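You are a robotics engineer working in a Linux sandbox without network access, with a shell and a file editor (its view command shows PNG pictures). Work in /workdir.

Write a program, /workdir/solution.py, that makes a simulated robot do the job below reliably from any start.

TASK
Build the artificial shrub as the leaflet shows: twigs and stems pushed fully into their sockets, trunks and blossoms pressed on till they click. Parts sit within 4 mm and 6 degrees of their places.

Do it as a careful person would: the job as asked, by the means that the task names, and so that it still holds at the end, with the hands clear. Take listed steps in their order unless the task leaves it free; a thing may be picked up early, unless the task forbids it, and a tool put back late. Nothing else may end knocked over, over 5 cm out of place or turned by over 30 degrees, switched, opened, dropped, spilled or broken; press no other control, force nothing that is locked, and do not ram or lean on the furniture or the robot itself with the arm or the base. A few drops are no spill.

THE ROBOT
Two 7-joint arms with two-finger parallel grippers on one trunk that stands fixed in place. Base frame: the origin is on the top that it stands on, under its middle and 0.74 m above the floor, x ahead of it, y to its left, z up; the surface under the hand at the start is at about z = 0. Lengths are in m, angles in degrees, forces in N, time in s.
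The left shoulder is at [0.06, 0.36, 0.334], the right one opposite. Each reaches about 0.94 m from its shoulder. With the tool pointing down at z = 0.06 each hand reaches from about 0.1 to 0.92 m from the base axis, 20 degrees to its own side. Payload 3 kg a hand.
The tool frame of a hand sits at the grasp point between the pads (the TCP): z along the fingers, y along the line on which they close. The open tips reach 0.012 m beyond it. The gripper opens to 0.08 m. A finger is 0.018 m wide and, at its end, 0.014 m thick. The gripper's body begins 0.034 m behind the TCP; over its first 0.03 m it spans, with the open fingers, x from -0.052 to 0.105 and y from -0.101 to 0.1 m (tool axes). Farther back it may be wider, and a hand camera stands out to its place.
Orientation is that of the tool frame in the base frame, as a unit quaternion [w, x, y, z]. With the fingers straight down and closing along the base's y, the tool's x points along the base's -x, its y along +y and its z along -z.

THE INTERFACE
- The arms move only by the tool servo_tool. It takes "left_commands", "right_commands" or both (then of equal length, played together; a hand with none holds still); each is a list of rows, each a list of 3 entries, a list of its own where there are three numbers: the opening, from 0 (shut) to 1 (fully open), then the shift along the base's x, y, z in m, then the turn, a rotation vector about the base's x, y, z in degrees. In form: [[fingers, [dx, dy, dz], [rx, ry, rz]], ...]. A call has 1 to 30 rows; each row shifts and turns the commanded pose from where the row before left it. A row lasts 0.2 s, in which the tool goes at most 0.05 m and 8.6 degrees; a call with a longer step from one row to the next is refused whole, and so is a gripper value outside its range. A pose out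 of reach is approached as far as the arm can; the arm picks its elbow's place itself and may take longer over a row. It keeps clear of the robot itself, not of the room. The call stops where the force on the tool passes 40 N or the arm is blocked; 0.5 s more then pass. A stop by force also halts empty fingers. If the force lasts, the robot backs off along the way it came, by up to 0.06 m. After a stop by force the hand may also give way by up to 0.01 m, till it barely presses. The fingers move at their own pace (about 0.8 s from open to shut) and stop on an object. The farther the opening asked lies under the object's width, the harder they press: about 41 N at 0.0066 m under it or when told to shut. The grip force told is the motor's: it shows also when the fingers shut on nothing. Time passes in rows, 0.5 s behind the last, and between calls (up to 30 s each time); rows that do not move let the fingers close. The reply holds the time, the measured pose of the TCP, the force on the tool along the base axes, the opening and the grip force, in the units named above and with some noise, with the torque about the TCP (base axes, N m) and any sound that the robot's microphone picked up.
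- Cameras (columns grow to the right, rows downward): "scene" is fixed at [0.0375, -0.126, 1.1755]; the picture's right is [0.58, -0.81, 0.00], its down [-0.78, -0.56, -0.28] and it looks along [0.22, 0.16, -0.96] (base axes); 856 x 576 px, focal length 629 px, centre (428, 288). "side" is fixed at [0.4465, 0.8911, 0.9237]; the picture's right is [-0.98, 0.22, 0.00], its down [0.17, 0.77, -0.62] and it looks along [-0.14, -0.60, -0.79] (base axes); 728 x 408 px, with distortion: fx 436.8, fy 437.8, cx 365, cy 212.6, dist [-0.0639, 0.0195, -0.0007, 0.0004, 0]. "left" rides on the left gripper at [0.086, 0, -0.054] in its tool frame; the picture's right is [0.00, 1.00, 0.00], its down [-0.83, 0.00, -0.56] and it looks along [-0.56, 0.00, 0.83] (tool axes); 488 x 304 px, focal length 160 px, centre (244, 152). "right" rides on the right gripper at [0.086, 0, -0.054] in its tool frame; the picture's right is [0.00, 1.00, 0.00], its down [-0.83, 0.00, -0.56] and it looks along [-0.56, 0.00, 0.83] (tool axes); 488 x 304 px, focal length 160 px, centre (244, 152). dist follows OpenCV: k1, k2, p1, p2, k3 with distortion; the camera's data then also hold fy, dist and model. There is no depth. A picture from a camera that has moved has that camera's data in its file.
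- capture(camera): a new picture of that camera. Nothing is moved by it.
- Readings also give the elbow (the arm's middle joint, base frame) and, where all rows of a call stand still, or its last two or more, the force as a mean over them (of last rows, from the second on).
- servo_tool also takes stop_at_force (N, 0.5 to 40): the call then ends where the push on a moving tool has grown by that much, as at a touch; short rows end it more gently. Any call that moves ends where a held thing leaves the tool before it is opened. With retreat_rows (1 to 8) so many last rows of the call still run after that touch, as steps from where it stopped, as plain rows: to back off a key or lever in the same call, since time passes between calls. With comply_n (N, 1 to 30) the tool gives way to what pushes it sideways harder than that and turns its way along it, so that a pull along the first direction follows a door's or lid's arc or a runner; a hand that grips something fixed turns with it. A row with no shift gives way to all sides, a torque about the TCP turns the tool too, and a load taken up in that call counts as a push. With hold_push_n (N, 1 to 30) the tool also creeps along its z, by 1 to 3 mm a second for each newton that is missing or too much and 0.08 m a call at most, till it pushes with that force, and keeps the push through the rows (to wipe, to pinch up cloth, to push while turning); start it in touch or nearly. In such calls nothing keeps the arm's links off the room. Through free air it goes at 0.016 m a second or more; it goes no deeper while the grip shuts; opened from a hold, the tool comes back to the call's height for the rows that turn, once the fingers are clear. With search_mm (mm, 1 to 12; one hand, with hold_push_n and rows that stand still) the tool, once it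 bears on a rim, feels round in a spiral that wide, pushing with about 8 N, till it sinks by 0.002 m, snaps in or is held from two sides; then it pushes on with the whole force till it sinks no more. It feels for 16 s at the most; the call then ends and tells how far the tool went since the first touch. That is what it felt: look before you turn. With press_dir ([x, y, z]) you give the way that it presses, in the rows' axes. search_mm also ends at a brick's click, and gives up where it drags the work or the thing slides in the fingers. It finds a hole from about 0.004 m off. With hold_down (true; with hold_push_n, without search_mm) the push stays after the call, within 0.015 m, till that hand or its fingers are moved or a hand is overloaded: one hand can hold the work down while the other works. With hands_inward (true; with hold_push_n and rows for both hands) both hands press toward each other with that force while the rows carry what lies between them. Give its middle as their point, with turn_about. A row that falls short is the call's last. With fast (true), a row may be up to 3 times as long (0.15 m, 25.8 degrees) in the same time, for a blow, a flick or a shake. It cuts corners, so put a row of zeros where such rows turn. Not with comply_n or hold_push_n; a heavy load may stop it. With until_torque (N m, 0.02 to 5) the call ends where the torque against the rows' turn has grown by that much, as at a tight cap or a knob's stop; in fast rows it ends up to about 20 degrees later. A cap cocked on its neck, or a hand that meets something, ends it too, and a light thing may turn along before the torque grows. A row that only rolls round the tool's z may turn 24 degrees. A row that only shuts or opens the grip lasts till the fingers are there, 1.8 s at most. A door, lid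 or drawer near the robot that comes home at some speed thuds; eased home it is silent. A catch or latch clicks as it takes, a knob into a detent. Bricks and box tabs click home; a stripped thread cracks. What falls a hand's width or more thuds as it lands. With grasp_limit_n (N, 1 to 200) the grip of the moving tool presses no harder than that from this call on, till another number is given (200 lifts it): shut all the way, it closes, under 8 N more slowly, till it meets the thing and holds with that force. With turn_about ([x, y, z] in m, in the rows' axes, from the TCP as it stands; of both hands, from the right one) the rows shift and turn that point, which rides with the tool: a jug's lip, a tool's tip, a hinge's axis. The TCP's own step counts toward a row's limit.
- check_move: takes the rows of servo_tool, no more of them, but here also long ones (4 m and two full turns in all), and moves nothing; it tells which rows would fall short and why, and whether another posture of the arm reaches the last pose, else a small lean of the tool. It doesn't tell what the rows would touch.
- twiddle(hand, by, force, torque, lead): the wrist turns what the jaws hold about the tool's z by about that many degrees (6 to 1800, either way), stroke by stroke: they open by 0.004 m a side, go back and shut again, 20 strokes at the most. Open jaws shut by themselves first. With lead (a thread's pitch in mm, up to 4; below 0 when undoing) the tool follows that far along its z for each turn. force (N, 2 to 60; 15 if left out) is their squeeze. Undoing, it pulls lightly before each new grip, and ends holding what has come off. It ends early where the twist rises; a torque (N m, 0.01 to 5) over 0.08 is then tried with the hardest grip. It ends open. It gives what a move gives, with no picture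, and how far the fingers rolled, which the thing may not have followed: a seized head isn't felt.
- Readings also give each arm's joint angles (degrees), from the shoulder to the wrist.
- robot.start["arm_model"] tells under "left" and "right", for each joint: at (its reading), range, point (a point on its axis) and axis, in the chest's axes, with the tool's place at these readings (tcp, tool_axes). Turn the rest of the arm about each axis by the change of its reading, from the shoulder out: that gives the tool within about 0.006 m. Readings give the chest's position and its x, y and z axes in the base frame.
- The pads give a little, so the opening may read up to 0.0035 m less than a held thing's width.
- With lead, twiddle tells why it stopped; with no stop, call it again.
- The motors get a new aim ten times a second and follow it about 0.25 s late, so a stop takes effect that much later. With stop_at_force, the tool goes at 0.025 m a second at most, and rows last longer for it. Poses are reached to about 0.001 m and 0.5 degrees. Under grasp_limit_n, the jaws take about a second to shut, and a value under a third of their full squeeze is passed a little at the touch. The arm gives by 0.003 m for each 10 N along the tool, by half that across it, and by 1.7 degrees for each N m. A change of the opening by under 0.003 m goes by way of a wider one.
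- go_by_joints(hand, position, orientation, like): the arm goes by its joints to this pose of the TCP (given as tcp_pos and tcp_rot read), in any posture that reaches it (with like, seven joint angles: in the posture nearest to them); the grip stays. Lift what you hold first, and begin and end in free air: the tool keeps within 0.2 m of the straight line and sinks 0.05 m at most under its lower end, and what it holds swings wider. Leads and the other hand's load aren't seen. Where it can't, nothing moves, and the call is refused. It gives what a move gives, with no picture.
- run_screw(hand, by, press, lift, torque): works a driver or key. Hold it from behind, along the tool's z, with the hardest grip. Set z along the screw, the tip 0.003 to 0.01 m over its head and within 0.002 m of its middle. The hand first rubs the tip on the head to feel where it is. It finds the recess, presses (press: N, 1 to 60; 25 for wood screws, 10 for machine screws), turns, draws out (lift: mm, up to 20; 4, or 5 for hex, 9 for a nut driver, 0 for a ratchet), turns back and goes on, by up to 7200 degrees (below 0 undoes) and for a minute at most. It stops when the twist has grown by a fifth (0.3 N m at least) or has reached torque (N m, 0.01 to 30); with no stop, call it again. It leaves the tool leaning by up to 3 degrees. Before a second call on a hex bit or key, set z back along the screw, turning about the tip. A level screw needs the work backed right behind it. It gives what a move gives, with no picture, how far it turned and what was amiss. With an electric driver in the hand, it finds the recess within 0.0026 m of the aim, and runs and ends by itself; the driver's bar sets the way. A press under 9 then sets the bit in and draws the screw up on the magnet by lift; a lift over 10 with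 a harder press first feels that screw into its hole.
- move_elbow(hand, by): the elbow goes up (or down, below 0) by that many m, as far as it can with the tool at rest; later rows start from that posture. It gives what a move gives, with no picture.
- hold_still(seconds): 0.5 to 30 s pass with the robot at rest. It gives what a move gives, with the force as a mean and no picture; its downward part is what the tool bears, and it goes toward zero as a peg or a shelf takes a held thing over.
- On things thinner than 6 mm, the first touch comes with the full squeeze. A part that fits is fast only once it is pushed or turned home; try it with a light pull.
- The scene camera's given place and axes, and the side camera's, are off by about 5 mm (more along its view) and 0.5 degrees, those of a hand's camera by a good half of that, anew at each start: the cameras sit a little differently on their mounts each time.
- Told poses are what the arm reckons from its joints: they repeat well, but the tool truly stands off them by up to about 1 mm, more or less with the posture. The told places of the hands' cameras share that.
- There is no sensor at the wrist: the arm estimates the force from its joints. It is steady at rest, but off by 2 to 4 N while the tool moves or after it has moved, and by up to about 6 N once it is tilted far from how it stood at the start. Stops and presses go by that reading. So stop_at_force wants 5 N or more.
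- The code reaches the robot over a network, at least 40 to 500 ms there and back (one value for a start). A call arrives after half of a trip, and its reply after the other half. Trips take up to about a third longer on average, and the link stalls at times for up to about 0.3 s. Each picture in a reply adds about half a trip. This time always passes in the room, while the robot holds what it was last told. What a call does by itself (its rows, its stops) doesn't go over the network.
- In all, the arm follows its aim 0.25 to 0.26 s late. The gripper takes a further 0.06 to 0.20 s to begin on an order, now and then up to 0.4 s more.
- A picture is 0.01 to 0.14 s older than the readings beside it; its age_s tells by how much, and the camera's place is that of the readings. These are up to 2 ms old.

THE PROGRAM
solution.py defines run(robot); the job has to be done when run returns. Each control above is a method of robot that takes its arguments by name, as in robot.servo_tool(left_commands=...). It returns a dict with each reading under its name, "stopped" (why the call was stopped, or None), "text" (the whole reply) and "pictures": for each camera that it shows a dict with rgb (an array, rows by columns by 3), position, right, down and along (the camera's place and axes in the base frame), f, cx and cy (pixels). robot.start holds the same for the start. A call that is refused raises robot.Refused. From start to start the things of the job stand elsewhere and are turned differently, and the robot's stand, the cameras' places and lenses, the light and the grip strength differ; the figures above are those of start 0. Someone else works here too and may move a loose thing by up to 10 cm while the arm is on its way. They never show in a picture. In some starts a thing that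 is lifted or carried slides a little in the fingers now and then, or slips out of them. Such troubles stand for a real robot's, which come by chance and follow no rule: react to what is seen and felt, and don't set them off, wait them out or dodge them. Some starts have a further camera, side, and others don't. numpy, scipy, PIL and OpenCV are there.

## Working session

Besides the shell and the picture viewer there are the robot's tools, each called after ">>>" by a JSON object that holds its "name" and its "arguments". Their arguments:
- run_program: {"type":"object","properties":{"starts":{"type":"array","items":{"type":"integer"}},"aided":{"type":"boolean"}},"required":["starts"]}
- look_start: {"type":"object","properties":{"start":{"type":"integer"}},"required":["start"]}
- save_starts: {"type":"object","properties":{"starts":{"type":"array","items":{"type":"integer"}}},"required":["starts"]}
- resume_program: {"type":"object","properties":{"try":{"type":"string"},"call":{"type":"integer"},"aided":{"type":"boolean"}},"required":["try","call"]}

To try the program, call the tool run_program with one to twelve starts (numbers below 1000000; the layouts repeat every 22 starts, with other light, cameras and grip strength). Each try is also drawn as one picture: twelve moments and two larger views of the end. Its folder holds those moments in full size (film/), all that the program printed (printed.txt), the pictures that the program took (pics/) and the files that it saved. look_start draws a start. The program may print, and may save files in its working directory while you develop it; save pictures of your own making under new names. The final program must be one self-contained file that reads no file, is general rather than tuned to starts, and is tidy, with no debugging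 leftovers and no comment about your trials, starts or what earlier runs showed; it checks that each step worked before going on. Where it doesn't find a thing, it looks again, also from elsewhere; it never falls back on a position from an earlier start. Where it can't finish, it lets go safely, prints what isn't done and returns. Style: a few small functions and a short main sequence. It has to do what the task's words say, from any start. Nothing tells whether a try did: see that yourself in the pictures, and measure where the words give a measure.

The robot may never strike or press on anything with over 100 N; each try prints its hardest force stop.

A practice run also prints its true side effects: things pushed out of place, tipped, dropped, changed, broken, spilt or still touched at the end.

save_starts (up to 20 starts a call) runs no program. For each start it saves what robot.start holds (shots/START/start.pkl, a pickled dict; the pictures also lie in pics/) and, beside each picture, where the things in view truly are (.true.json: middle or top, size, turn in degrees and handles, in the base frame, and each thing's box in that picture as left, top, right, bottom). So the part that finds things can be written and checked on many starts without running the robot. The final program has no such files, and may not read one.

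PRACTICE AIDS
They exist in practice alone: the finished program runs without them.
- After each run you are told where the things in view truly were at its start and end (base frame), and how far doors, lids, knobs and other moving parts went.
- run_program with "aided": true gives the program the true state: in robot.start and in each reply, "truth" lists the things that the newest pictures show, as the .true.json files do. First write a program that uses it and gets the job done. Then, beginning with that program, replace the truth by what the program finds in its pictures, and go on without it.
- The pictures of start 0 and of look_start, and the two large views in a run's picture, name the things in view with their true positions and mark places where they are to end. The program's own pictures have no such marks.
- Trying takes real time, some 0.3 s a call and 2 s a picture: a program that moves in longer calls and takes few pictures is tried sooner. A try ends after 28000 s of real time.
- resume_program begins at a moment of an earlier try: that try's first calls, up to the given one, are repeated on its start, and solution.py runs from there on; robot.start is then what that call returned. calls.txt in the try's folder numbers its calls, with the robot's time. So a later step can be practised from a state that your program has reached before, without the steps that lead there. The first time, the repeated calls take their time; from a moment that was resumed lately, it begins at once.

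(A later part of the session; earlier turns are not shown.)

>>> {"name": "run_program", "arguments": {"starts": [131,132,133,134,135,136,137,138,139,140,141,142]}}

```text
start 131: the program ran to its end; ended at 984 s after 629 calls; force stops 0; side effects: none; picture: runs/085_start131/film.png
truly, at the start (base frame, m): green moss ring middle [0.341, -0.351, 0.008], turned -89.0 degrees; leafy twig middle [0.536, 0.495, 0.076], turned -38.0 degrees; leafy twig middle [0.279, 0.441, 0.076], turned 42.0 degrees; leafy twig middle [0.482, 0.275, 0.086], turned -27.0 degrees; leafy twig middle [0.511, 0.188, 0.086], turned -27.0 degrees; flower stem middle [0.5, 0.036, 0.045], turned 145.0 degrees; flower stem middle [0.298, -0.167, 0.045], turned 69.0 degrees; flower stem middle [0.331, -0.45, 0.045], turned -73.0 degrees; long lower trunk middle [0.216, 0.243, 0.053], turned -96.0 degrees; short upper trunk middle [0.141, 0.097, 0.04], turned -150.0 degrees; pink camellia blossom middle [0.188, 0.0, 0.015], turned 154.0 degrees; pink camellia blossom middle [0.278, -0.068, 0.015], turned -43.0 degrees; pink camellia blossom middle [0.057, -0.206, 0.015], turned 143.0 degrees; leaflet middle [0.553, -0.306, 0.133], turned -91.0 degrees; twig block middle [0.468, 0.319, 0.013], turned -72.0 degrees; weighted white planter middle [0.32, 0.05, 0.04], turned -90.0 degrees
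truly, at the end (base frame, m): green moss ring middle [0.321, 0.051, 0.074], turned -98.0 degrees; leafy twig middle [0.321, 0.136, 0.136], turned -65.0 degrees; leafy twig middle [0.397, 0.05, 0.179], turned -131.0 degrees; leafy twig middle [0.243, 0.05, 0.179], turned 97.0 degrees; leafy twig middle [0.32, -0.036, 0.136], turned -147.0 degrees; flower stem middle [0.32, 0.099, 0.214], turned 43.0 degrees; flower stem middle [0.319, 0.001, 0.214], turned 72.0 degrees; flower stem middle [0.32, 0.05, 0.253], turned 16.0 degrees; long lower trunk middle [0.32, 0.05, 0.111], turned -90.0 degrees; short upper trunk middle [0.32, 0.05, 0.188], turned -90.0 degrees; pink camellia blossom middle [0.32, 0.05, 0.303], turned 119.0 degrees; pink camellia blossom middle [0.321, 0.138, 0.246], turned -63.0 degrees; pink camellia blossom middle [0.319, -0.038, 0.246], turned -168.0 degrees
The shrub is built.

start 132: the program ran to its end; ended at 879 s after 667 calls; force stops 0; side effects: none; picture: runs/085_start132/film.png
truly, at the start (base frame, m): green moss ring middle [0.166, -0.014, 0.008], turned -78.0 degrees; leafy twig middle [0.276, 0.627, 0.076], turned 117.0 degrees; leafy twig middle [0.508, 0.479, 0.076], turned -49.0 degrees; leafy twig middle [0.174, 0.223, 0.076], turned -148.0 degrees; leafy twig middle [0.522, 0.302, 0.076], turned -122.0 degrees; flower stem middle [0.459, 0.13, 0.045], turned -5.0 degrees; flower stem middle [0.43, -0.064, 0.045], turned -137.0 degrees; flower stem middle [0.182, -0.15, 0.045], turned -169.0 degrees; long lower trunk middle [0.18, 0.461, 0.053], turned -130.0 degrees; short upper trunk middle [0.155, 0.08, 0.04], turned 21.0 degrees; pink camellia blossom middle [0.275, -0.002, 0.015], turned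 -133.0 degrees; pink camellia blossom middle [0.299, -0.199, 0.015], turned 135.0 degrees; pink camellia blossom middle [0.046, -0.23, 0.015], turned 132.0 degrees; leaflet middle [0.615, -0.193, 0.133], turned -88.0 degrees; weighted white planter middle [0.32, 0.15, 0.04], turned -90.0 degrees; twig block middle [0.37, 0.42, 0.013], turned -90.0 degrees
truly, at the end (base frame, m): green moss ring middle [0.321, 0.15, 0.074], turned -102.0 degrees; leafy twig middle [0.397, 0.151, 0.179], turned -83.0 degrees; leafy twig middle [0.32, 0.236, 0.136], turned -33.0 degrees; leafy twig middle [0.32, 0.064, 0.136], turned 147.0 degrees; leafy twig middle [0.243, 0.151, 0.179], turned -69.0 degrees; flower stem middle [0.32, 0.15, 0.253], turned -75.0 degrees; flower stem middle [0.32, 0.101, 0.214], turned -180.0 degrees; flower stem middle [0.319, 0.199, 0.214], turned -136.0 degrees; long lower trunk middle [0.32, 0.15, 0.111], turned 90.0 degrees; short upper trunk middle [0.32, 0.15, 0.188], turned 90.0 degrees; pink camellia blossom middle [0.32, 0.15, 0.303], turned -80.0 degrees; pink camellia blossom middle [0.318, 0.238, 0.246], turned 175.0 degrees; pink camellia blossom middle [0.32, 0.062, 0.246], turned -157.0 degrees
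The shrub is built.

start 133: the program ran to its end; ended at 732 s after 603 calls; force stops 0; side effects: none; picture: runs/085_start133/film.png
truly, at the start (base frame, m): green moss ring middle [0.411, -0.361, 0.008], turned -75.0 degrees; leafy twig middle [0.511, 0.523, 0.076], turned 26.0 degrees; leafy twig middle [0.214, 0.491, 0.076], turned -180.0 degrees; leafy twig middle [0.41, 0.397, 0.076], turned -13.0 degrees; leafy twig middle [0.369, 0.233, 0.086], turned -44.0 degrees; flower stem middle [0.251, -0.184, 0.045], turned 26.0 degrees; flower stem middle [0.247, -0.024, 0.045], turned -174.0 degrees; flower stem middle [0.403, -0.184, 0.045], turned -176.0 degrees; long lower trunk middle [0.155, 0.214, 0.053], turned -130.0 degrees; short upper trunk middle [0.149, 0.075, 0.04], turned 23.0 degrees; pink camellia blossom middle [0.155, -0.216, 0.015], turned -131.0 degrees; pink camellia blossom middle [0.456, 0.061, 0.015], turned 101.0 degrees; pink camellia blossom middle [0.31, -0.294, 0.015], turned 2.0 degrees; leaflet middle [0.613, -0.264, 0.133], turned -89.0 degrees; twig block middle [0.368, 0.371, 0.013], turned -89.0 degrees; weighted white planter middle [0.32, 0.1, 0.04], turned -90.0 degrees
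truly, at the end (base frame, m): green moss ring middle [0.32, 0.1, 0.074], turned -29.0 degrees; leafy twig middle [0.319, 0.014, 0.136], turned -148.0 degrees; leafy twig middle [0.397, 0.099, 0.179], turned -84.0 degrees; leafy twig middle [0.243, 0.1, 0.179], turned 111.0 degrees; leafy twig middle [0.321, 0.186, 0.136], turned -66.0 degrees; flower stem middle [0.32, 0.149, 0.214], turned 107.0 degrees; flower stem middle [0.32, 0.1, 0.253], turned -151.0 degrees; flower stem middle [0.319, 0.051, 0.214], turned -178.0 degrees; long lower trunk middle [0.32, 0.1, 0.111], turned -91.0 degrees; short upper trunk middle [0.32, 0.1, 0.188], turned -91.0 degrees; pink camellia blossom middle [0.321, 0.188, 0.246], turned -156.0 degrees; pink camellia blossom middle [0.32, 0.1, 0.303], turned 117.0 degrees; pink camellia blossom middle [0.319, 0.012, 0.246], turned 8.0 degrees
The shrub is built.

start 134: the program ran to its end; ended at 1011 s after 722 calls; force stops 0; side effects: none; picture: runs/085_start134/film.png
truly, at the start (base frame, m): green moss ring middle [0.399, -0.625, 0.008], turned 55.0 degrees; leafy twig middle [0.49, 0.353, 0.076], turned 171.0 degrees; leafy twig middle [0.505, 0.184, 0.076], turned -153.0 degrees; leafy twig middle [0.36, 0.063, 0.086], turned -45.0 degrees; leafy twig middle [0.469, -0.101, 0.076], turned 96.0 degrees; flower stem middle [0.442, -0.505, 0.045], turned -177.0 degrees; flower stem middle [0.146, -0.214, 0.045], turned 34.0 degrees; flower stem middle [0.203, -0.399, 0.045], turned -44.0 degrees; long lower trunk middle [0.12, 0.163, 0.053], turned -130.0 degrees; short upper trunk middle [0.152, -0.119, 0.04], turned -33.0 degrees; pink camellia blossom middle [0.157, -0.027, 0.015], turned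 -27.0 degrees; pink camellia blossom middle [0.449, -0.408, 0.015], turned 6.0 degrees; pink camellia blossom middle [0.222, -0.579, 0.015], turned 19.0 degrees; stem block middle [0.36, -0.39, 0.013], turned -90.0 degrees; leaflet middle [0.599, -0.435, 0.133], turned -89.0 degrees; twig block middle [0.36, 0.109, 0.013], turned -90.0 degrees
truly, at the end (base frame, m): green moss ring middle [0.317, -0.152, 0.074], turned 75.0 degrees; leafy twig middle [0.395, -0.147, 0.179], turned 114.0 degrees; leafy twig middle [0.312, -0.065, 0.136], turned 179.0 degrees; leafy twig middle [0.323, -0.237, 0.136], turned -144.0 degrees; leafy twig middle [0.241, -0.156, 0.179], turned 10.0 degrees; flower stem middle [0.318, -0.151, 0.253], turned -117.0 degrees; flower stem middle [0.32, -0.2, 0.214], turned -171.0 degrees; flower stem middle [0.316, -0.102, 0.214], turned -78.0 degrees; long lower trunk middle [0.318, -0.151, 0.111], turned -87.0 degrees; short upper trunk middle [0.318, -0.151, 0.188], turned -87.0 degrees; pink camellia blossom middle [0.314, -0.064, 0.246], turned 93.0 degrees; pink camellia blossom middle [0.321, -0.239, 0.246], turned 24.0 degrees; pink camellia blossom middle [0.318, -0.151, 0.303], turned 127.0 degrees
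Setback: the stem is not where it was.
The shrub is built.

start 135: the program ran to its end; ended at 1089 s after 662 calls; force stops 0; side effects: none; picture: runs/085_start135/film.png
truly, at the start (base frame, m): green moss ring middle [0.275, -0.426, 0.008], turned 79.0 degrees; leafy twig middle [0.378, 0.462, 0.076], turned -50.0 degrees; leafy twig middle [0.352, 0.245, 0.086], turned -51.0 degrees; leafy twig middle [0.462, 0.122, 0.076], turned -90.0 degrees; leafy twig middle [0.144, 0.024, 0.076], turned 60.0 degrees; flower stem middle [0.267, -0.255, 0.045], turned 129.0 degrees; flower stem middle [0.073, -0.206, 0.045], turned -151.0 degrees; flower stem middle [0.368, -0.452, 0.045], turned 173.0 degrees; long lower trunk middle [0.073, 0.218, 0.053], turned -115.0 degrees; short upper trunk middle [0.44, -0.012, 0.04], turned 26.0 degrees; pink camellia blossom middle [0.464, -0.127, 0.015], turned -38.0 degrees; pink camellia blossom middle [0.175, -0.142, 0.015], turned 171.0 degrees; pink camellia blossom middle [0.197, -0.532, 0.015], turned 74.0 degrees; weighted white planter middle [0.32, -0.05, 0.04], turned -90.0 degrees; leaflet middle [0.599, -0.412, 0.133], turned -98.0 degrees; stem block middle [0.386, -0.32, 0.013], turned -104.0 degrees
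truly, at the end (base frame, m): green moss ring middle [0.32, -0.051, 0.074], turned 118.0 degrees; leafy twig middle [0.243, -0.05, 0.179], turned -111.0 degrees; leafy twig middle [0.319, 0.036, 0.136], turned 5.0 degrees; leafy twig middle [0.321, -0.136, 0.136], turned -115.0 degrees; leafy twig middle [0.397, -0.051, 0.179], turned 49.0 degrees; flower stem middle [0.32, -0.099, 0.214], turned 136.0 degrees; flower stem middle [0.32, -0.05, 0.253], turned -120.0 degrees; flower stem middle [0.32, -0.001, 0.214], turned 157.0 degrees; long lower trunk middle [0.32, -0.05, 0.111], turned 90.0 degrees; short upper trunk middle [0.32, -0.05, 0.188], turned 90.0 degrees; pink camellia blossom middle [0.32, -0.138, 0.246], turned -11.0 degrees; pink camellia blossom middle [0.32, 0.038, 0.246], turned -159.0 degrees; pink camellia blossom middle [0.32, -0.05, 0.303], turned -159.0 degrees
The shrub is built.

start 136: the program ran to its end; ended at 1241 s after 810 calls; force stops 0; side effects: none; picture: runs/085_start136/film.png
truly, at the start (base frame, m): green moss ring middle [0.271, -0.426, 0.008], turned -88.0 degrees; leafy twig middle [0.432, 0.435, 0.076], turned 174.0 degrees; leafy twig middle [0.169, 0.009, 0.076], turned 123.0 degrees; leafy twig middle [0.392, 0.241, 0.076], turned 163.0 degrees; leafy twig middle [0.485, -0.039, 0.076], turned -132.0 degrees; flower stem middle [0.242, -0.298, 0.045], turned 21.0 degrees; flower stem middle [0.451, -0.206, 0.045], turned -173.0 degrees; flower stem middle [0.376, -0.53, 0.045], turned 64.0 degrees; long lower trunk middle [0.098, 0.194, 0.053], turned -162.0 degrees; short upper trunk middle [0.269, 0.342, 0.04], turned -130.0 degrees; pink camellia blossom middle [0.162, -0.165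, 0.015], turned -21.0 degrees; pink camellia blossom middle [0.188, -0.451, 0.015], turned 169.0 degrees; pink camellia blossom middle [0.454, -0.378, 0.015], turned -106.0 degrees; leaflet middle [0.618, -0.39, 0.133], turned -89.0 degrees; stem block middle [0.36, -0.29, 0.013], turned -90.0 degrees; twig block middle [0.35, 0.192, 0.013], turned -87.0 degrees
truly, at the end (base frame, m): green moss ring middle [0.32, -0.051, 0.074], turned 31.0 degrees; leafy twig middle [0.397, -0.049, 0.179], turned 131.0 degrees; leafy twig middle [0.243, -0.049, 0.179], turned 68.0 degrees; leafy twig middle [0.32, 0.036, 0.136], turned -147.0 degrees; leafy twig middle [0.32, -0.136, 0.136], turned -115.0 degrees; flower stem middle [0.32, -0.05, 0.253], turned 30.0 degrees; flower stem middle [0.32, -0.001, 0.214], turned 92.0 degrees; flower stem middle [0.32, -0.099, 0.214], turned 107.0 degrees; long lower trunk middle [0.32, -0.05, 0.111], turned 90.0 degrees; short upper trunk middle [0.32, -0.05, 0.188], turned -90.0 degrees; pink camellia blossom middle [0.32, -0.138, 0.246], turned 161.0 degrees; pink camellia blossom middle [0.32, -0.05, 0.303], turned -133.0 degrees; pink camellia blossom middle [0.32, 0.038, 0.246], turned -80.0 degrees
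Setback: the lower is not in the fingers as it was.
Setback: the blossom has slid in the fingers.
The shrub is built.

start 137: the program ran to its end; ended at 1211 s after 676 calls; force stops 0; side effects: none; picture: runs/085_start137/film.png
truly, at the start (base frame, m): green moss ring middle [0.277, -0.307, 0.008], turned -89.0 degrees; leafy twig middle [0.415, 0.569, 0.076], turned 68.0 degrees; leafy twig middle [0.369, 0.363, 0.086], turned -46.0 degrees; leafy twig middle [0.475, 0.239, 0.076], turned -164.0 degrees; leafy twig middle [0.257, 0.505, 0.076], turned -69.0 degrees; flower stem middle [0.491, 0.012, 0.045], turned 15.0 degrees; flower stem middle [0.131, -0.13, 0.045], turned 177.0 degrees; flower stem middle [0.394, -0.31, 0.045], turned -150.0 degrees; long lower trunk middle [0.176, 0.23, 0.053], turned -152.0 degrees; short upper trunk middle [0.142, 0.046, 0.04], turned -143.0 degrees; pink camellia blossom middle [0.166, -0.252, 0.015], turned -59.0 degrees; pink camellia blossom middle [0.246, -0.067, 0.015], turned 114.0 degrees; pink camellia blossom middle [0.449, -0.13, 0.015], turned 89.0 degrees; leaflet middle [0.622, -0.275, 0.133], turned -89.0 degrees; stem block middle [0.364, -0.181, 0.013], turned -90.0 degrees; weighted white planter middle [0.32, 0.05, 0.04], turned -90.0 degrees
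truly, at the end (base frame, m): green moss ring middle [0.32, 0.049, 0.074], turned -94.0 degrees; leafy twig middle [0.32, -0.036, 0.136], turned -65.0 degrees; leafy twig middle [0.242, 0.049, 0.179], turned 97.0 degrees; leafy twig middle [0.32, 0.136, 0.136], turned -16.0 degrees; leafy twig middle [0.397, 0.05, 0.179], turned 84.0 degrees; flower stem middle [0.321, 0.099, 0.214], turned -8.0 degrees; flower stem middle [0.319, 0.001, 0.214], turned -174.0 degrees; flower stem middle [0.32, 0.05, 0.253], turned -149.0 degrees; long lower trunk middle [0.32, 0.05, 0.111], turned -90.0 degrees; short upper trunk middle [0.32, 0.05, 0.188], turned 89.0 degrees; pink camellia blossom middle [0.318, -0.038, 0.246], turned -37.0 degrees; pink camellia blossom middle [0.32, 0.05, 0.303], turned -137.0 degrees; pink camellia blossom middle [0.322, 0.138, 0.246], turned 127.0 degrees
Setback: the blossom is not where it was.
The shrub is built.

start 138: the program ran to its end; ended at 1007 s after 761 calls; force stops 0; side effects: none; picture: runs/085_start138/film.png
truly, at the start (base frame, m): green moss ring middle [0.119, -0.598, 0.008], turned -28.0 degrees; leafy twig middle [0.38, 0.307, 0.076], turned -42.0 degrees; leafy twig middle [0.462, 0.18, 0.086], turned -29.0 degrees; leafy twig middle [0.488, 0.092, 0.086], turned -29.0 degrees; leafy twig middle [0.513, 0.003, 0.086], turned -29.0 degrees; flower stem middle [0.43, -0.345, 0.045], turned 88.0 degrees; flower stem middle [0.378, -0.515, 0.017], turned 137.0 degrees; flower stem middle [0.242, -0.551, 0.045], turned 20.0 degrees; long lower trunk middle [0.232, 0.259, 0.053], turned -177.0 degrees; short upper trunk middle [0.167, 0.057, 0.04], turned -93.0 degrees; pink camellia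 blossom middle [0.166, -0.178, 0.015], turned -169.0 degrees; pink camellia blossom middle [0.438, -0.232, 0.015], turned -150.0 degrees; pink camellia blossom middle [0.218, -0.299, 0.015], turned -178.0 degrees; leaflet middle [0.604, -0.439, 0.133], turned -87.0 degrees; stem block middle [0.35, -0.373, 0.013], turned -93.0 degrees; twig block middle [0.475, 0.136, 0.013], turned -74.0 degrees
truly, at the end (base frame, m): green moss ring middle [0.319, -0.15, 0.074], turned 100.0 degrees; leafy twig middle [0.397, -0.15, 0.179], turned -91.0 degrees; leafy twig middle [0.321, -0.064, 0.136], turned -5.0 degrees; leafy twig middle [0.243, -0.15, 0.179], turned 69.0 degrees; leafy twig middle [0.32, -0.236, 0.136], turned -148.0 degrees; flower stem middle [0.32, -0.15, 0.253], turned 168.0 degrees; flower stem middle [0.32, -0.199, 0.214], turned -178.0 degrees; flower stem middle [0.32, -0.101, 0.214], turned -159.0 degrees; long lower trunk middle [0.32, -0.15, 0.111], turned -90.0 degrees; short upper trunk middle [0.32, -0.15, 0.188], turned -90.0 degrees; pink camellia blossom middle [0.32, -0.062, 0.246], turned -93.0 degrees; pink camellia blossom middle [0.32, -0.15, 0.303], turned -158.0 degrees; pink camellia blossom middle [0.32, -0.238, 0.246], turned 174.0 degrees
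Setback: the upper is not in the fingers as it was.
Setback: the blossom has slid in the fingers.
The shrub is built.

start 139: the program ran to its end; ended at 970 s after 648 calls; force stops 0; side effects: none; picture: runs/085_start139/film.png
truly, at the start (base frame, m): green moss ring middle [0.443, -0.117, 0.008], turned 105.0 degrees; leafy twig middle [0.536, 0.578, 0.076], turned -173.0 degrees; leafy twig middle [0.357, 0.456, 0.086], turned -52.0 degrees; leafy twig middle [0.459, 0.092, 0.076], turned 161.0 degrees; leafy twig middle [0.119, 0.139, 0.076], turned -28.0 degrees; flower stem middle [0.255, -0.119, 0.045], turned 156.0 degrees; flower stem middle [0.447, -0.02, 0.045], turned 104.0 degrees; flower stem middle [0.39, -0.303, 0.045], turned 100.0 degrees; long lower trunk middle [0.115, 0.491, 0.033], turned -40.0 degrees; short upper trunk middle [0.444, 0.203, 0.04], turned -66.0 degrees; pink camellia blossom middle [0.16, -0.254, 0.015], turned 45.0 degrees; pink camellia blossom middle [0.458, -0.214, 0.015], turned -90.0 degrees; pink camellia blossom middle [0.16, 0.036, 0.015], turned 98.0 degrees; leaflet middle [0.619, -0.202, 0.133], turned -92.0 degrees; leaflet middle [0.896, 0.5, 0.133], turned 90.0 degrees; twig block middle [0.351, 0.411, 0.013], turned -97.0 degrees
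truly, at the end (base frame, m): green moss ring middle [0.32, 0.151, 0.074], turned 151.0 degrees; leafy twig middle [0.321, 0.236, 0.136], turned 16.0 degrees; leafy twig middle [0.397, 0.149, 0.179], turned 18.0 degrees; leafy twig middle [0.243, 0.151, 0.179], turned -112.0 degrees; leafy twig middle [0.32, 0.064, 0.136], turned -164.0 degrees; flower stem middle [0.321, 0.199, 0.214], turned -32.0 degrees; flower stem middle [0.32, 0.15, 0.253], turned 120.0 degrees; flower stem middle [0.32, 0.101, 0.214], turned 73.0 degrees; long lower trunk middle [0.32, 0.15, 0.111], turned -91.0 degrees; short upper trunk middle [0.32, 0.15, 0.188], turned -91.0 degrees; pink camellia blossom middle [0.32, 0.15, 0.303], turned 79.0 degrees; pink camellia blossom middle [0.321, 0.238, 0.246], turned 27.0 degrees; pink camellia blossom middle [0.319, 0.062, 0.246], turned -20.0 degrees
The shrub is built.

start 140: the program ran to its end; ended at 1215 s after 706 calls; force stops 0; side effects: none; picture: runs/085_start140/film.png
truly, at the start (base frame, m): green moss ring middle [0.215, -0.073, 0.008], turned 131.0 degrees; leafy twig middle [0.219, 0.634, 0.076], turned -56.0 degrees; leafy twig middle [0.555, 0.515, 0.076], turned -60.0 degrees; leafy twig middle [0.458, 0.092, 0.076], turned 172.0 degrees; leafy twig middle [0.386, 0.338, 0.076], turned 11.0 degrees; flower stem middle [0.298, 0.021, 0.045], turned 81.0 degrees; flower stem middle [0.361, -0.334, 0.045], turned -148.0 degrees; flower stem middle [0.416, -0.044, 0.045], turned -4.0 degrees; long lower trunk middle [0.129, 0.491, 0.053], turned 152.0 degrees; short upper trunk middle [0.152, 0.074, 0.04], turned -121.0 degrees; pink camellia blossom middle [0.173, 0.179, 0.015], turned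 -56.0 degrees; pink camellia blossom middle [0.136, -0.251, 0.015], turned -134.0 degrees; pink camellia blossom middle [0.179, -0.173, 0.015], turned -85.0 degrees; leaflet middle [0.604, -0.195, 0.133], turned -89.0 degrees; weighted white planter middle [0.32, 0.15, 0.04], turned -90.0 degrees; stem block middle [0.328, -0.082, 0.013], turned -96.0 degrees
truly, at the end (base frame, m): green moss ring middle [0.32, 0.15, 0.074], turned -172.0 degrees; leafy twig middle [0.32, 0.064, 0.137], turned 0.0 degrees; leafy twig middle [0.321, 0.236, 0.136], turned -5.0 degrees; leafy twig middle [0.243, 0.151, 0.179], turned -162.0 degrees; leafy twig middle [0.397, 0.149, 0.179], turned 68.0 degrees; flower stem middle [0.32, 0.199, 0.214], turned 107.0 degrees; flower stem middle [0.32, 0.15, 0.253], turned -134.0 degrees; flower stem middle [0.32, 0.101, 0.214], turned -31.0 degrees; long lower trunk middle [0.32, 0.15, 0.111], turned 90.0 degrees; short upper trunk middle [0.32, 0.15, 0.188], turned -90.0 degrees; pink camellia blossom middle [0.32, 0.15, 0.303], turned -114.0 degrees; pink camellia blossom middle [0.321, 0.062, 0.246], turned -64.0 degrees; pink camellia blossom middle [0.32, 0.238, 0.246], turned -10.0 degrees
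Setback: the blossom has slid in the fingers.
The shrub is built.

start 141: the program ran to its end; ended at 1243 s after 706 calls; force stops 0; side effects: none; picture: runs/085_start141/film.png
truly, at the start (base frame, m): green moss ring middle [0.453, -0.29, 0.008], turned 10.0 degrees; leafy twig middle [0.385, 0.488, 0.076], turned -146.0 degrees; leafy twig middle [0.551, 0.251, 0.076], turned 120.0 degrees; leafy twig middle [0.46, -0.06, 0.076], turned -94.0 degrees; leafy twig middle [0.37, 0.082, 0.086], turned -45.0 degrees; flower stem middle [0.212, -0.21, 0.045], turned -11.0 degrees; flower stem middle [0.356, -0.298, 0.055], turned -49.0 degrees; flower stem middle [0.135, -0.486, 0.045], turned 144.0 degrees; long lower trunk middle [0.257, 0.343, 0.053], turned -108.0 degrees; short upper trunk middle [0.144, 0.195, 0.04], turned 59.0 degrees; pink camellia blossom middle [0.166, 0.033, 0.015], turned 161.0 degrees; pink camellia blossom middle [0.165, -0.074, 0.015], turned -27.0 degrees; pink camellia blossom middle [0.452, -0.418, 0.015], turned 45.0 degrees; leaflet middle [0.607, -0.362, 0.133], turned -88.0 degrees; stem block middle [0.356, -0.298, 0.013], turned -94.0 degrees; weighted white planter middle [0.32, -0.05, 0.04], turned -90.0 degrees
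truly, at the end (base frame, m): green moss ring middle [0.32, -0.049, 0.074], turned 36.0 degrees; leafy twig middle [0.397, -0.05, 0.179], turned -164.0 degrees; leafy twig middle [0.243, -0.049, 0.179], turned 49.0 degrees; leafy twig middle [0.32, 0.036, 0.136], turned -5.0 degrees; leafy twig middle [0.32, -0.136, 0.136], turned -115.0 degrees; flower stem middle [0.32, -0.001, 0.214], turned -117.0 degrees; flower stem middle [0.32, -0.099, 0.214], turned -32.0 degrees; flower stem middle [0.32, -0.05, 0.253], turned -144.0 degrees; long lower trunk middle [0.32, -0.05, 0.111], turned -90.0 degrees; short upper trunk middle [0.32, -0.05, 0.188], turned 90.0 degrees; pink camellia blossom middle [0.32, -0.05, 0.303], turned 160.0 degrees; pink camellia blossom middle [0.32, -0.138, 0.246], turned -11.0 degrees; pink camellia blossom middle [0.32, 0.038, 0.246], turned 77.0 degrees
Setback: the blossom is not where it was.
The shrub is built.

start 142: the program ran to its end; ended at 943 s after 663 calls; force stops 0; side effects: none; picture: runs/085_start142/film.png
truly, at the start (base frame, m): green moss ring middle [0.208, -0.268, 0.008], turned 175.0 degrees; leafy twig middle [0.34, 0.342, 0.076], turned -133.0 degrees; leafy twig middle [0.516, 0.392, 0.076], turned 105.0 degrees; leafy twig middle [0.473, 0.24, 0.086], turned -41.0 degrees; leafy twig middle [0.479, 0.149, 0.086], turned -41.0 degrees; flower stem middle [0.239, -0.361, 0.045], turned -178.0 degrees; flower stem middle [0.497, -0.008, 0.045], turned -104.0 degrees; flower stem middle [0.129, -0.129, 0.045], turned -110.0 degrees; long lower trunk middle [0.179, 0.127, 0.053], turned -79.0 degrees; short upper trunk middle [0.137, 0.235, 0.04], turned 14.0 degrees; pink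 camellia blossom middle [0.255, -0.099, 0.015], turned 110.0 degrees; pink camellia blossom middle [0.177, -0.023, 0.015], turned -69.0 degrees; pink camellia blossom middle [0.406, -0.379, 0.015], turned -149.0 degrees; leaflet middle [0.614, -0.304, 0.133], turned -91.0 degrees; twig block middle [0.47, 0.286, 0.013], turned -86.0 degrees; stem block middle [0.36, -0.19, 0.013], turned -90.0 degrees
truly, at the end (base frame, m): green moss ring middle [0.321, 0.05, 0.074], turned 134.0 degrees; leafy twig middle [0.397, 0.051, 0.179], turned 161.0 degrees; leafy twig middle [0.319, 0.136, 0.136], turned 16.0 degrees; leafy twig middle [0.243, 0.049, 0.179], turned 97.0 degrees; leafy twig middle [0.32, -0.036, 0.136], turned -164.0 degrees; flower stem middle [0.32, 0.05, 0.253], turned -150.0 degrees; flower stem middle [0.319, 0.099, 0.214], turned -177.0 degrees; flower stem middle [0.321, 0.001, 0.214], turned -96.0 degrees; long lower trunk middle [0.32, 0.05, 0.111], turned -90.0 degrees; short upper trunk middle [0.32, 0.05, 0.188], turned -89.0 degrees; pink camellia blossom middle [0.32, 0.05, 0.303], turned 137.0 degrees; pink camellia blossom middle [0.321, -0.038, 0.246], turned 159.0 degrees; pink camellia blossom middle [0.319, 0.138, 0.246], turned 69.0 degrees
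Setback: the ring is not seen in its seat.
The shrub is built.
```

View /workdir/runs/085_start142/film.png

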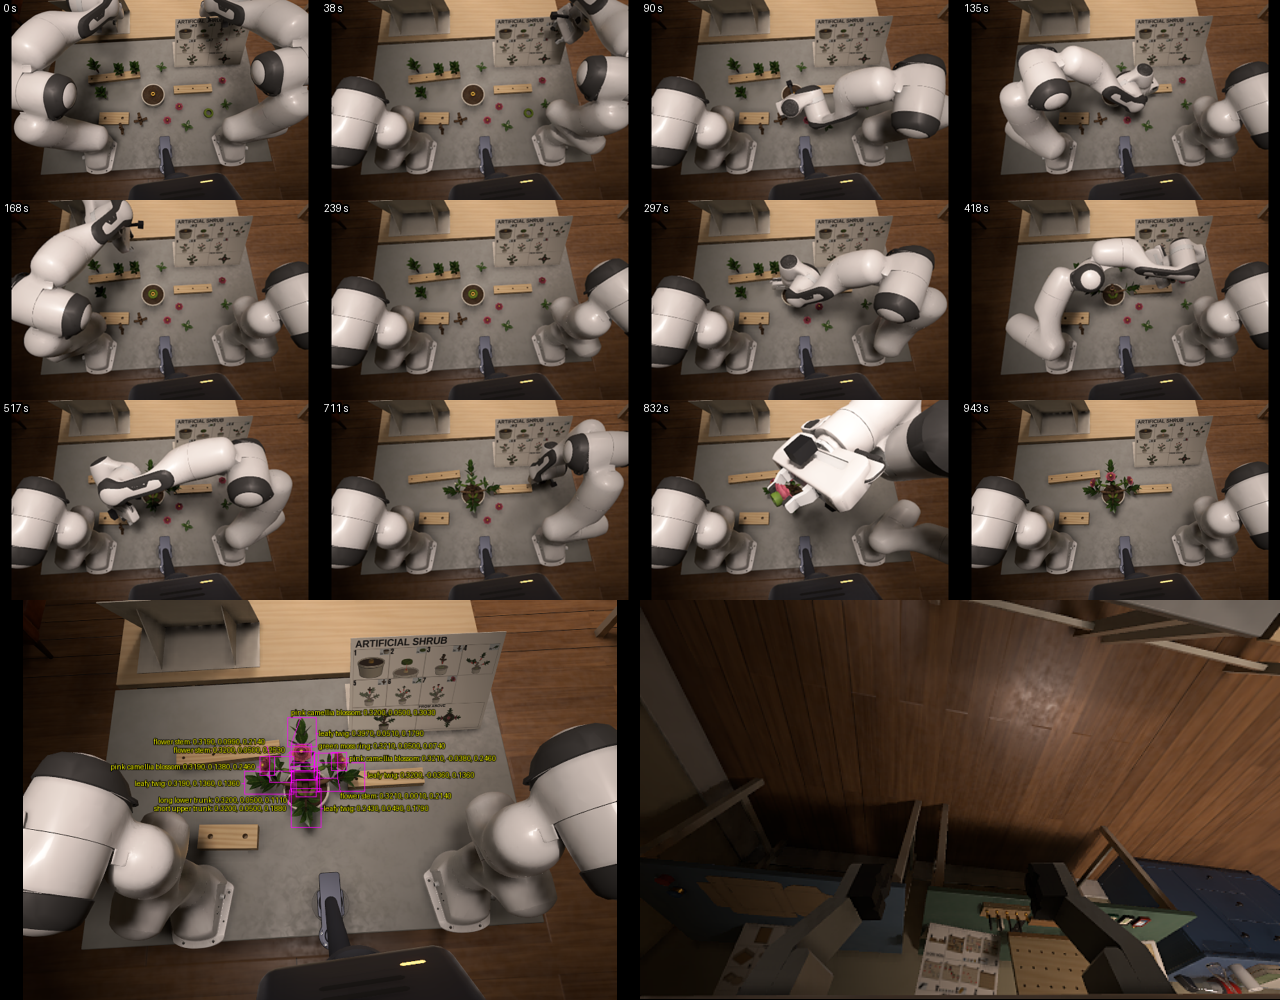

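```bash
cd /workdir && cp solution.py old/solution_085.py; ls runs/085_start142 runs/085_start142/film | head -40; head -c 600 runs/085_start142/calls.txt; grep -c . runs/085_start*/calls.txt | xargs
```

```text
runs/085_start142:
calls.txt
film
film.png
pics
printed.txt
solution.py

runs/085_start142/film:
00_0s.png
01_38s.png
02_90s.png
03_135s.png
04_168s.png
05_239s.png
06_297s.png
07_418s.png
08_517s.png
09_711s.png
10_832s.png
11_943s.png
1 0.8 s servo_tool
2 1.9 s servo_tool
3 4.5 s go_by_joints
4 5.9 s go_by_joints
5 8.6 s go_by_joints
6 9.8 s go_by_joints
7 10.0 s capture
8 11.8 s go_by_joints
9 11.9 s capture
10 13.4 s go_by_joints
11 13.6 s capture
12 15.5 s go_by_joints
13 15.6 s capture
14 17.9 s go_by_joints
15 18.1 s capture
16 21.0 s go_by_joints
17 21.1 s capture
18 22.6 s go_by_joints
19 22.8 s capture
20 25.0 s go_by_joints
21 25.2 s capture
22 27.8 s go_by_joints
23 29.3 s go_by_joints
24 29.5 s capture
25 30.6 s go_by_joints
26 32.5 s go_by_joints
27 32.7 s capture
28 35.0 s go_by_joints
29 35.2 s capture
30 38.2runs/085_start131/calls.txt:627 runs/085_start132/calls.txt:658 runs/085_start133/calls.txt:600 runs/085_start134/calls.txt:720 runs/085_start135/calls.txt:641 runs/085_start136/calls.txt:806 runs/085_start137/calls.txt:675 runs/085_start138/calls.txt:757 runs/085_start139/calls.txt:643 runs/085_start140/calls.txt:706 runs/085_start141/calls.txt:706 runs/085_start142/calls.txt:659
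```

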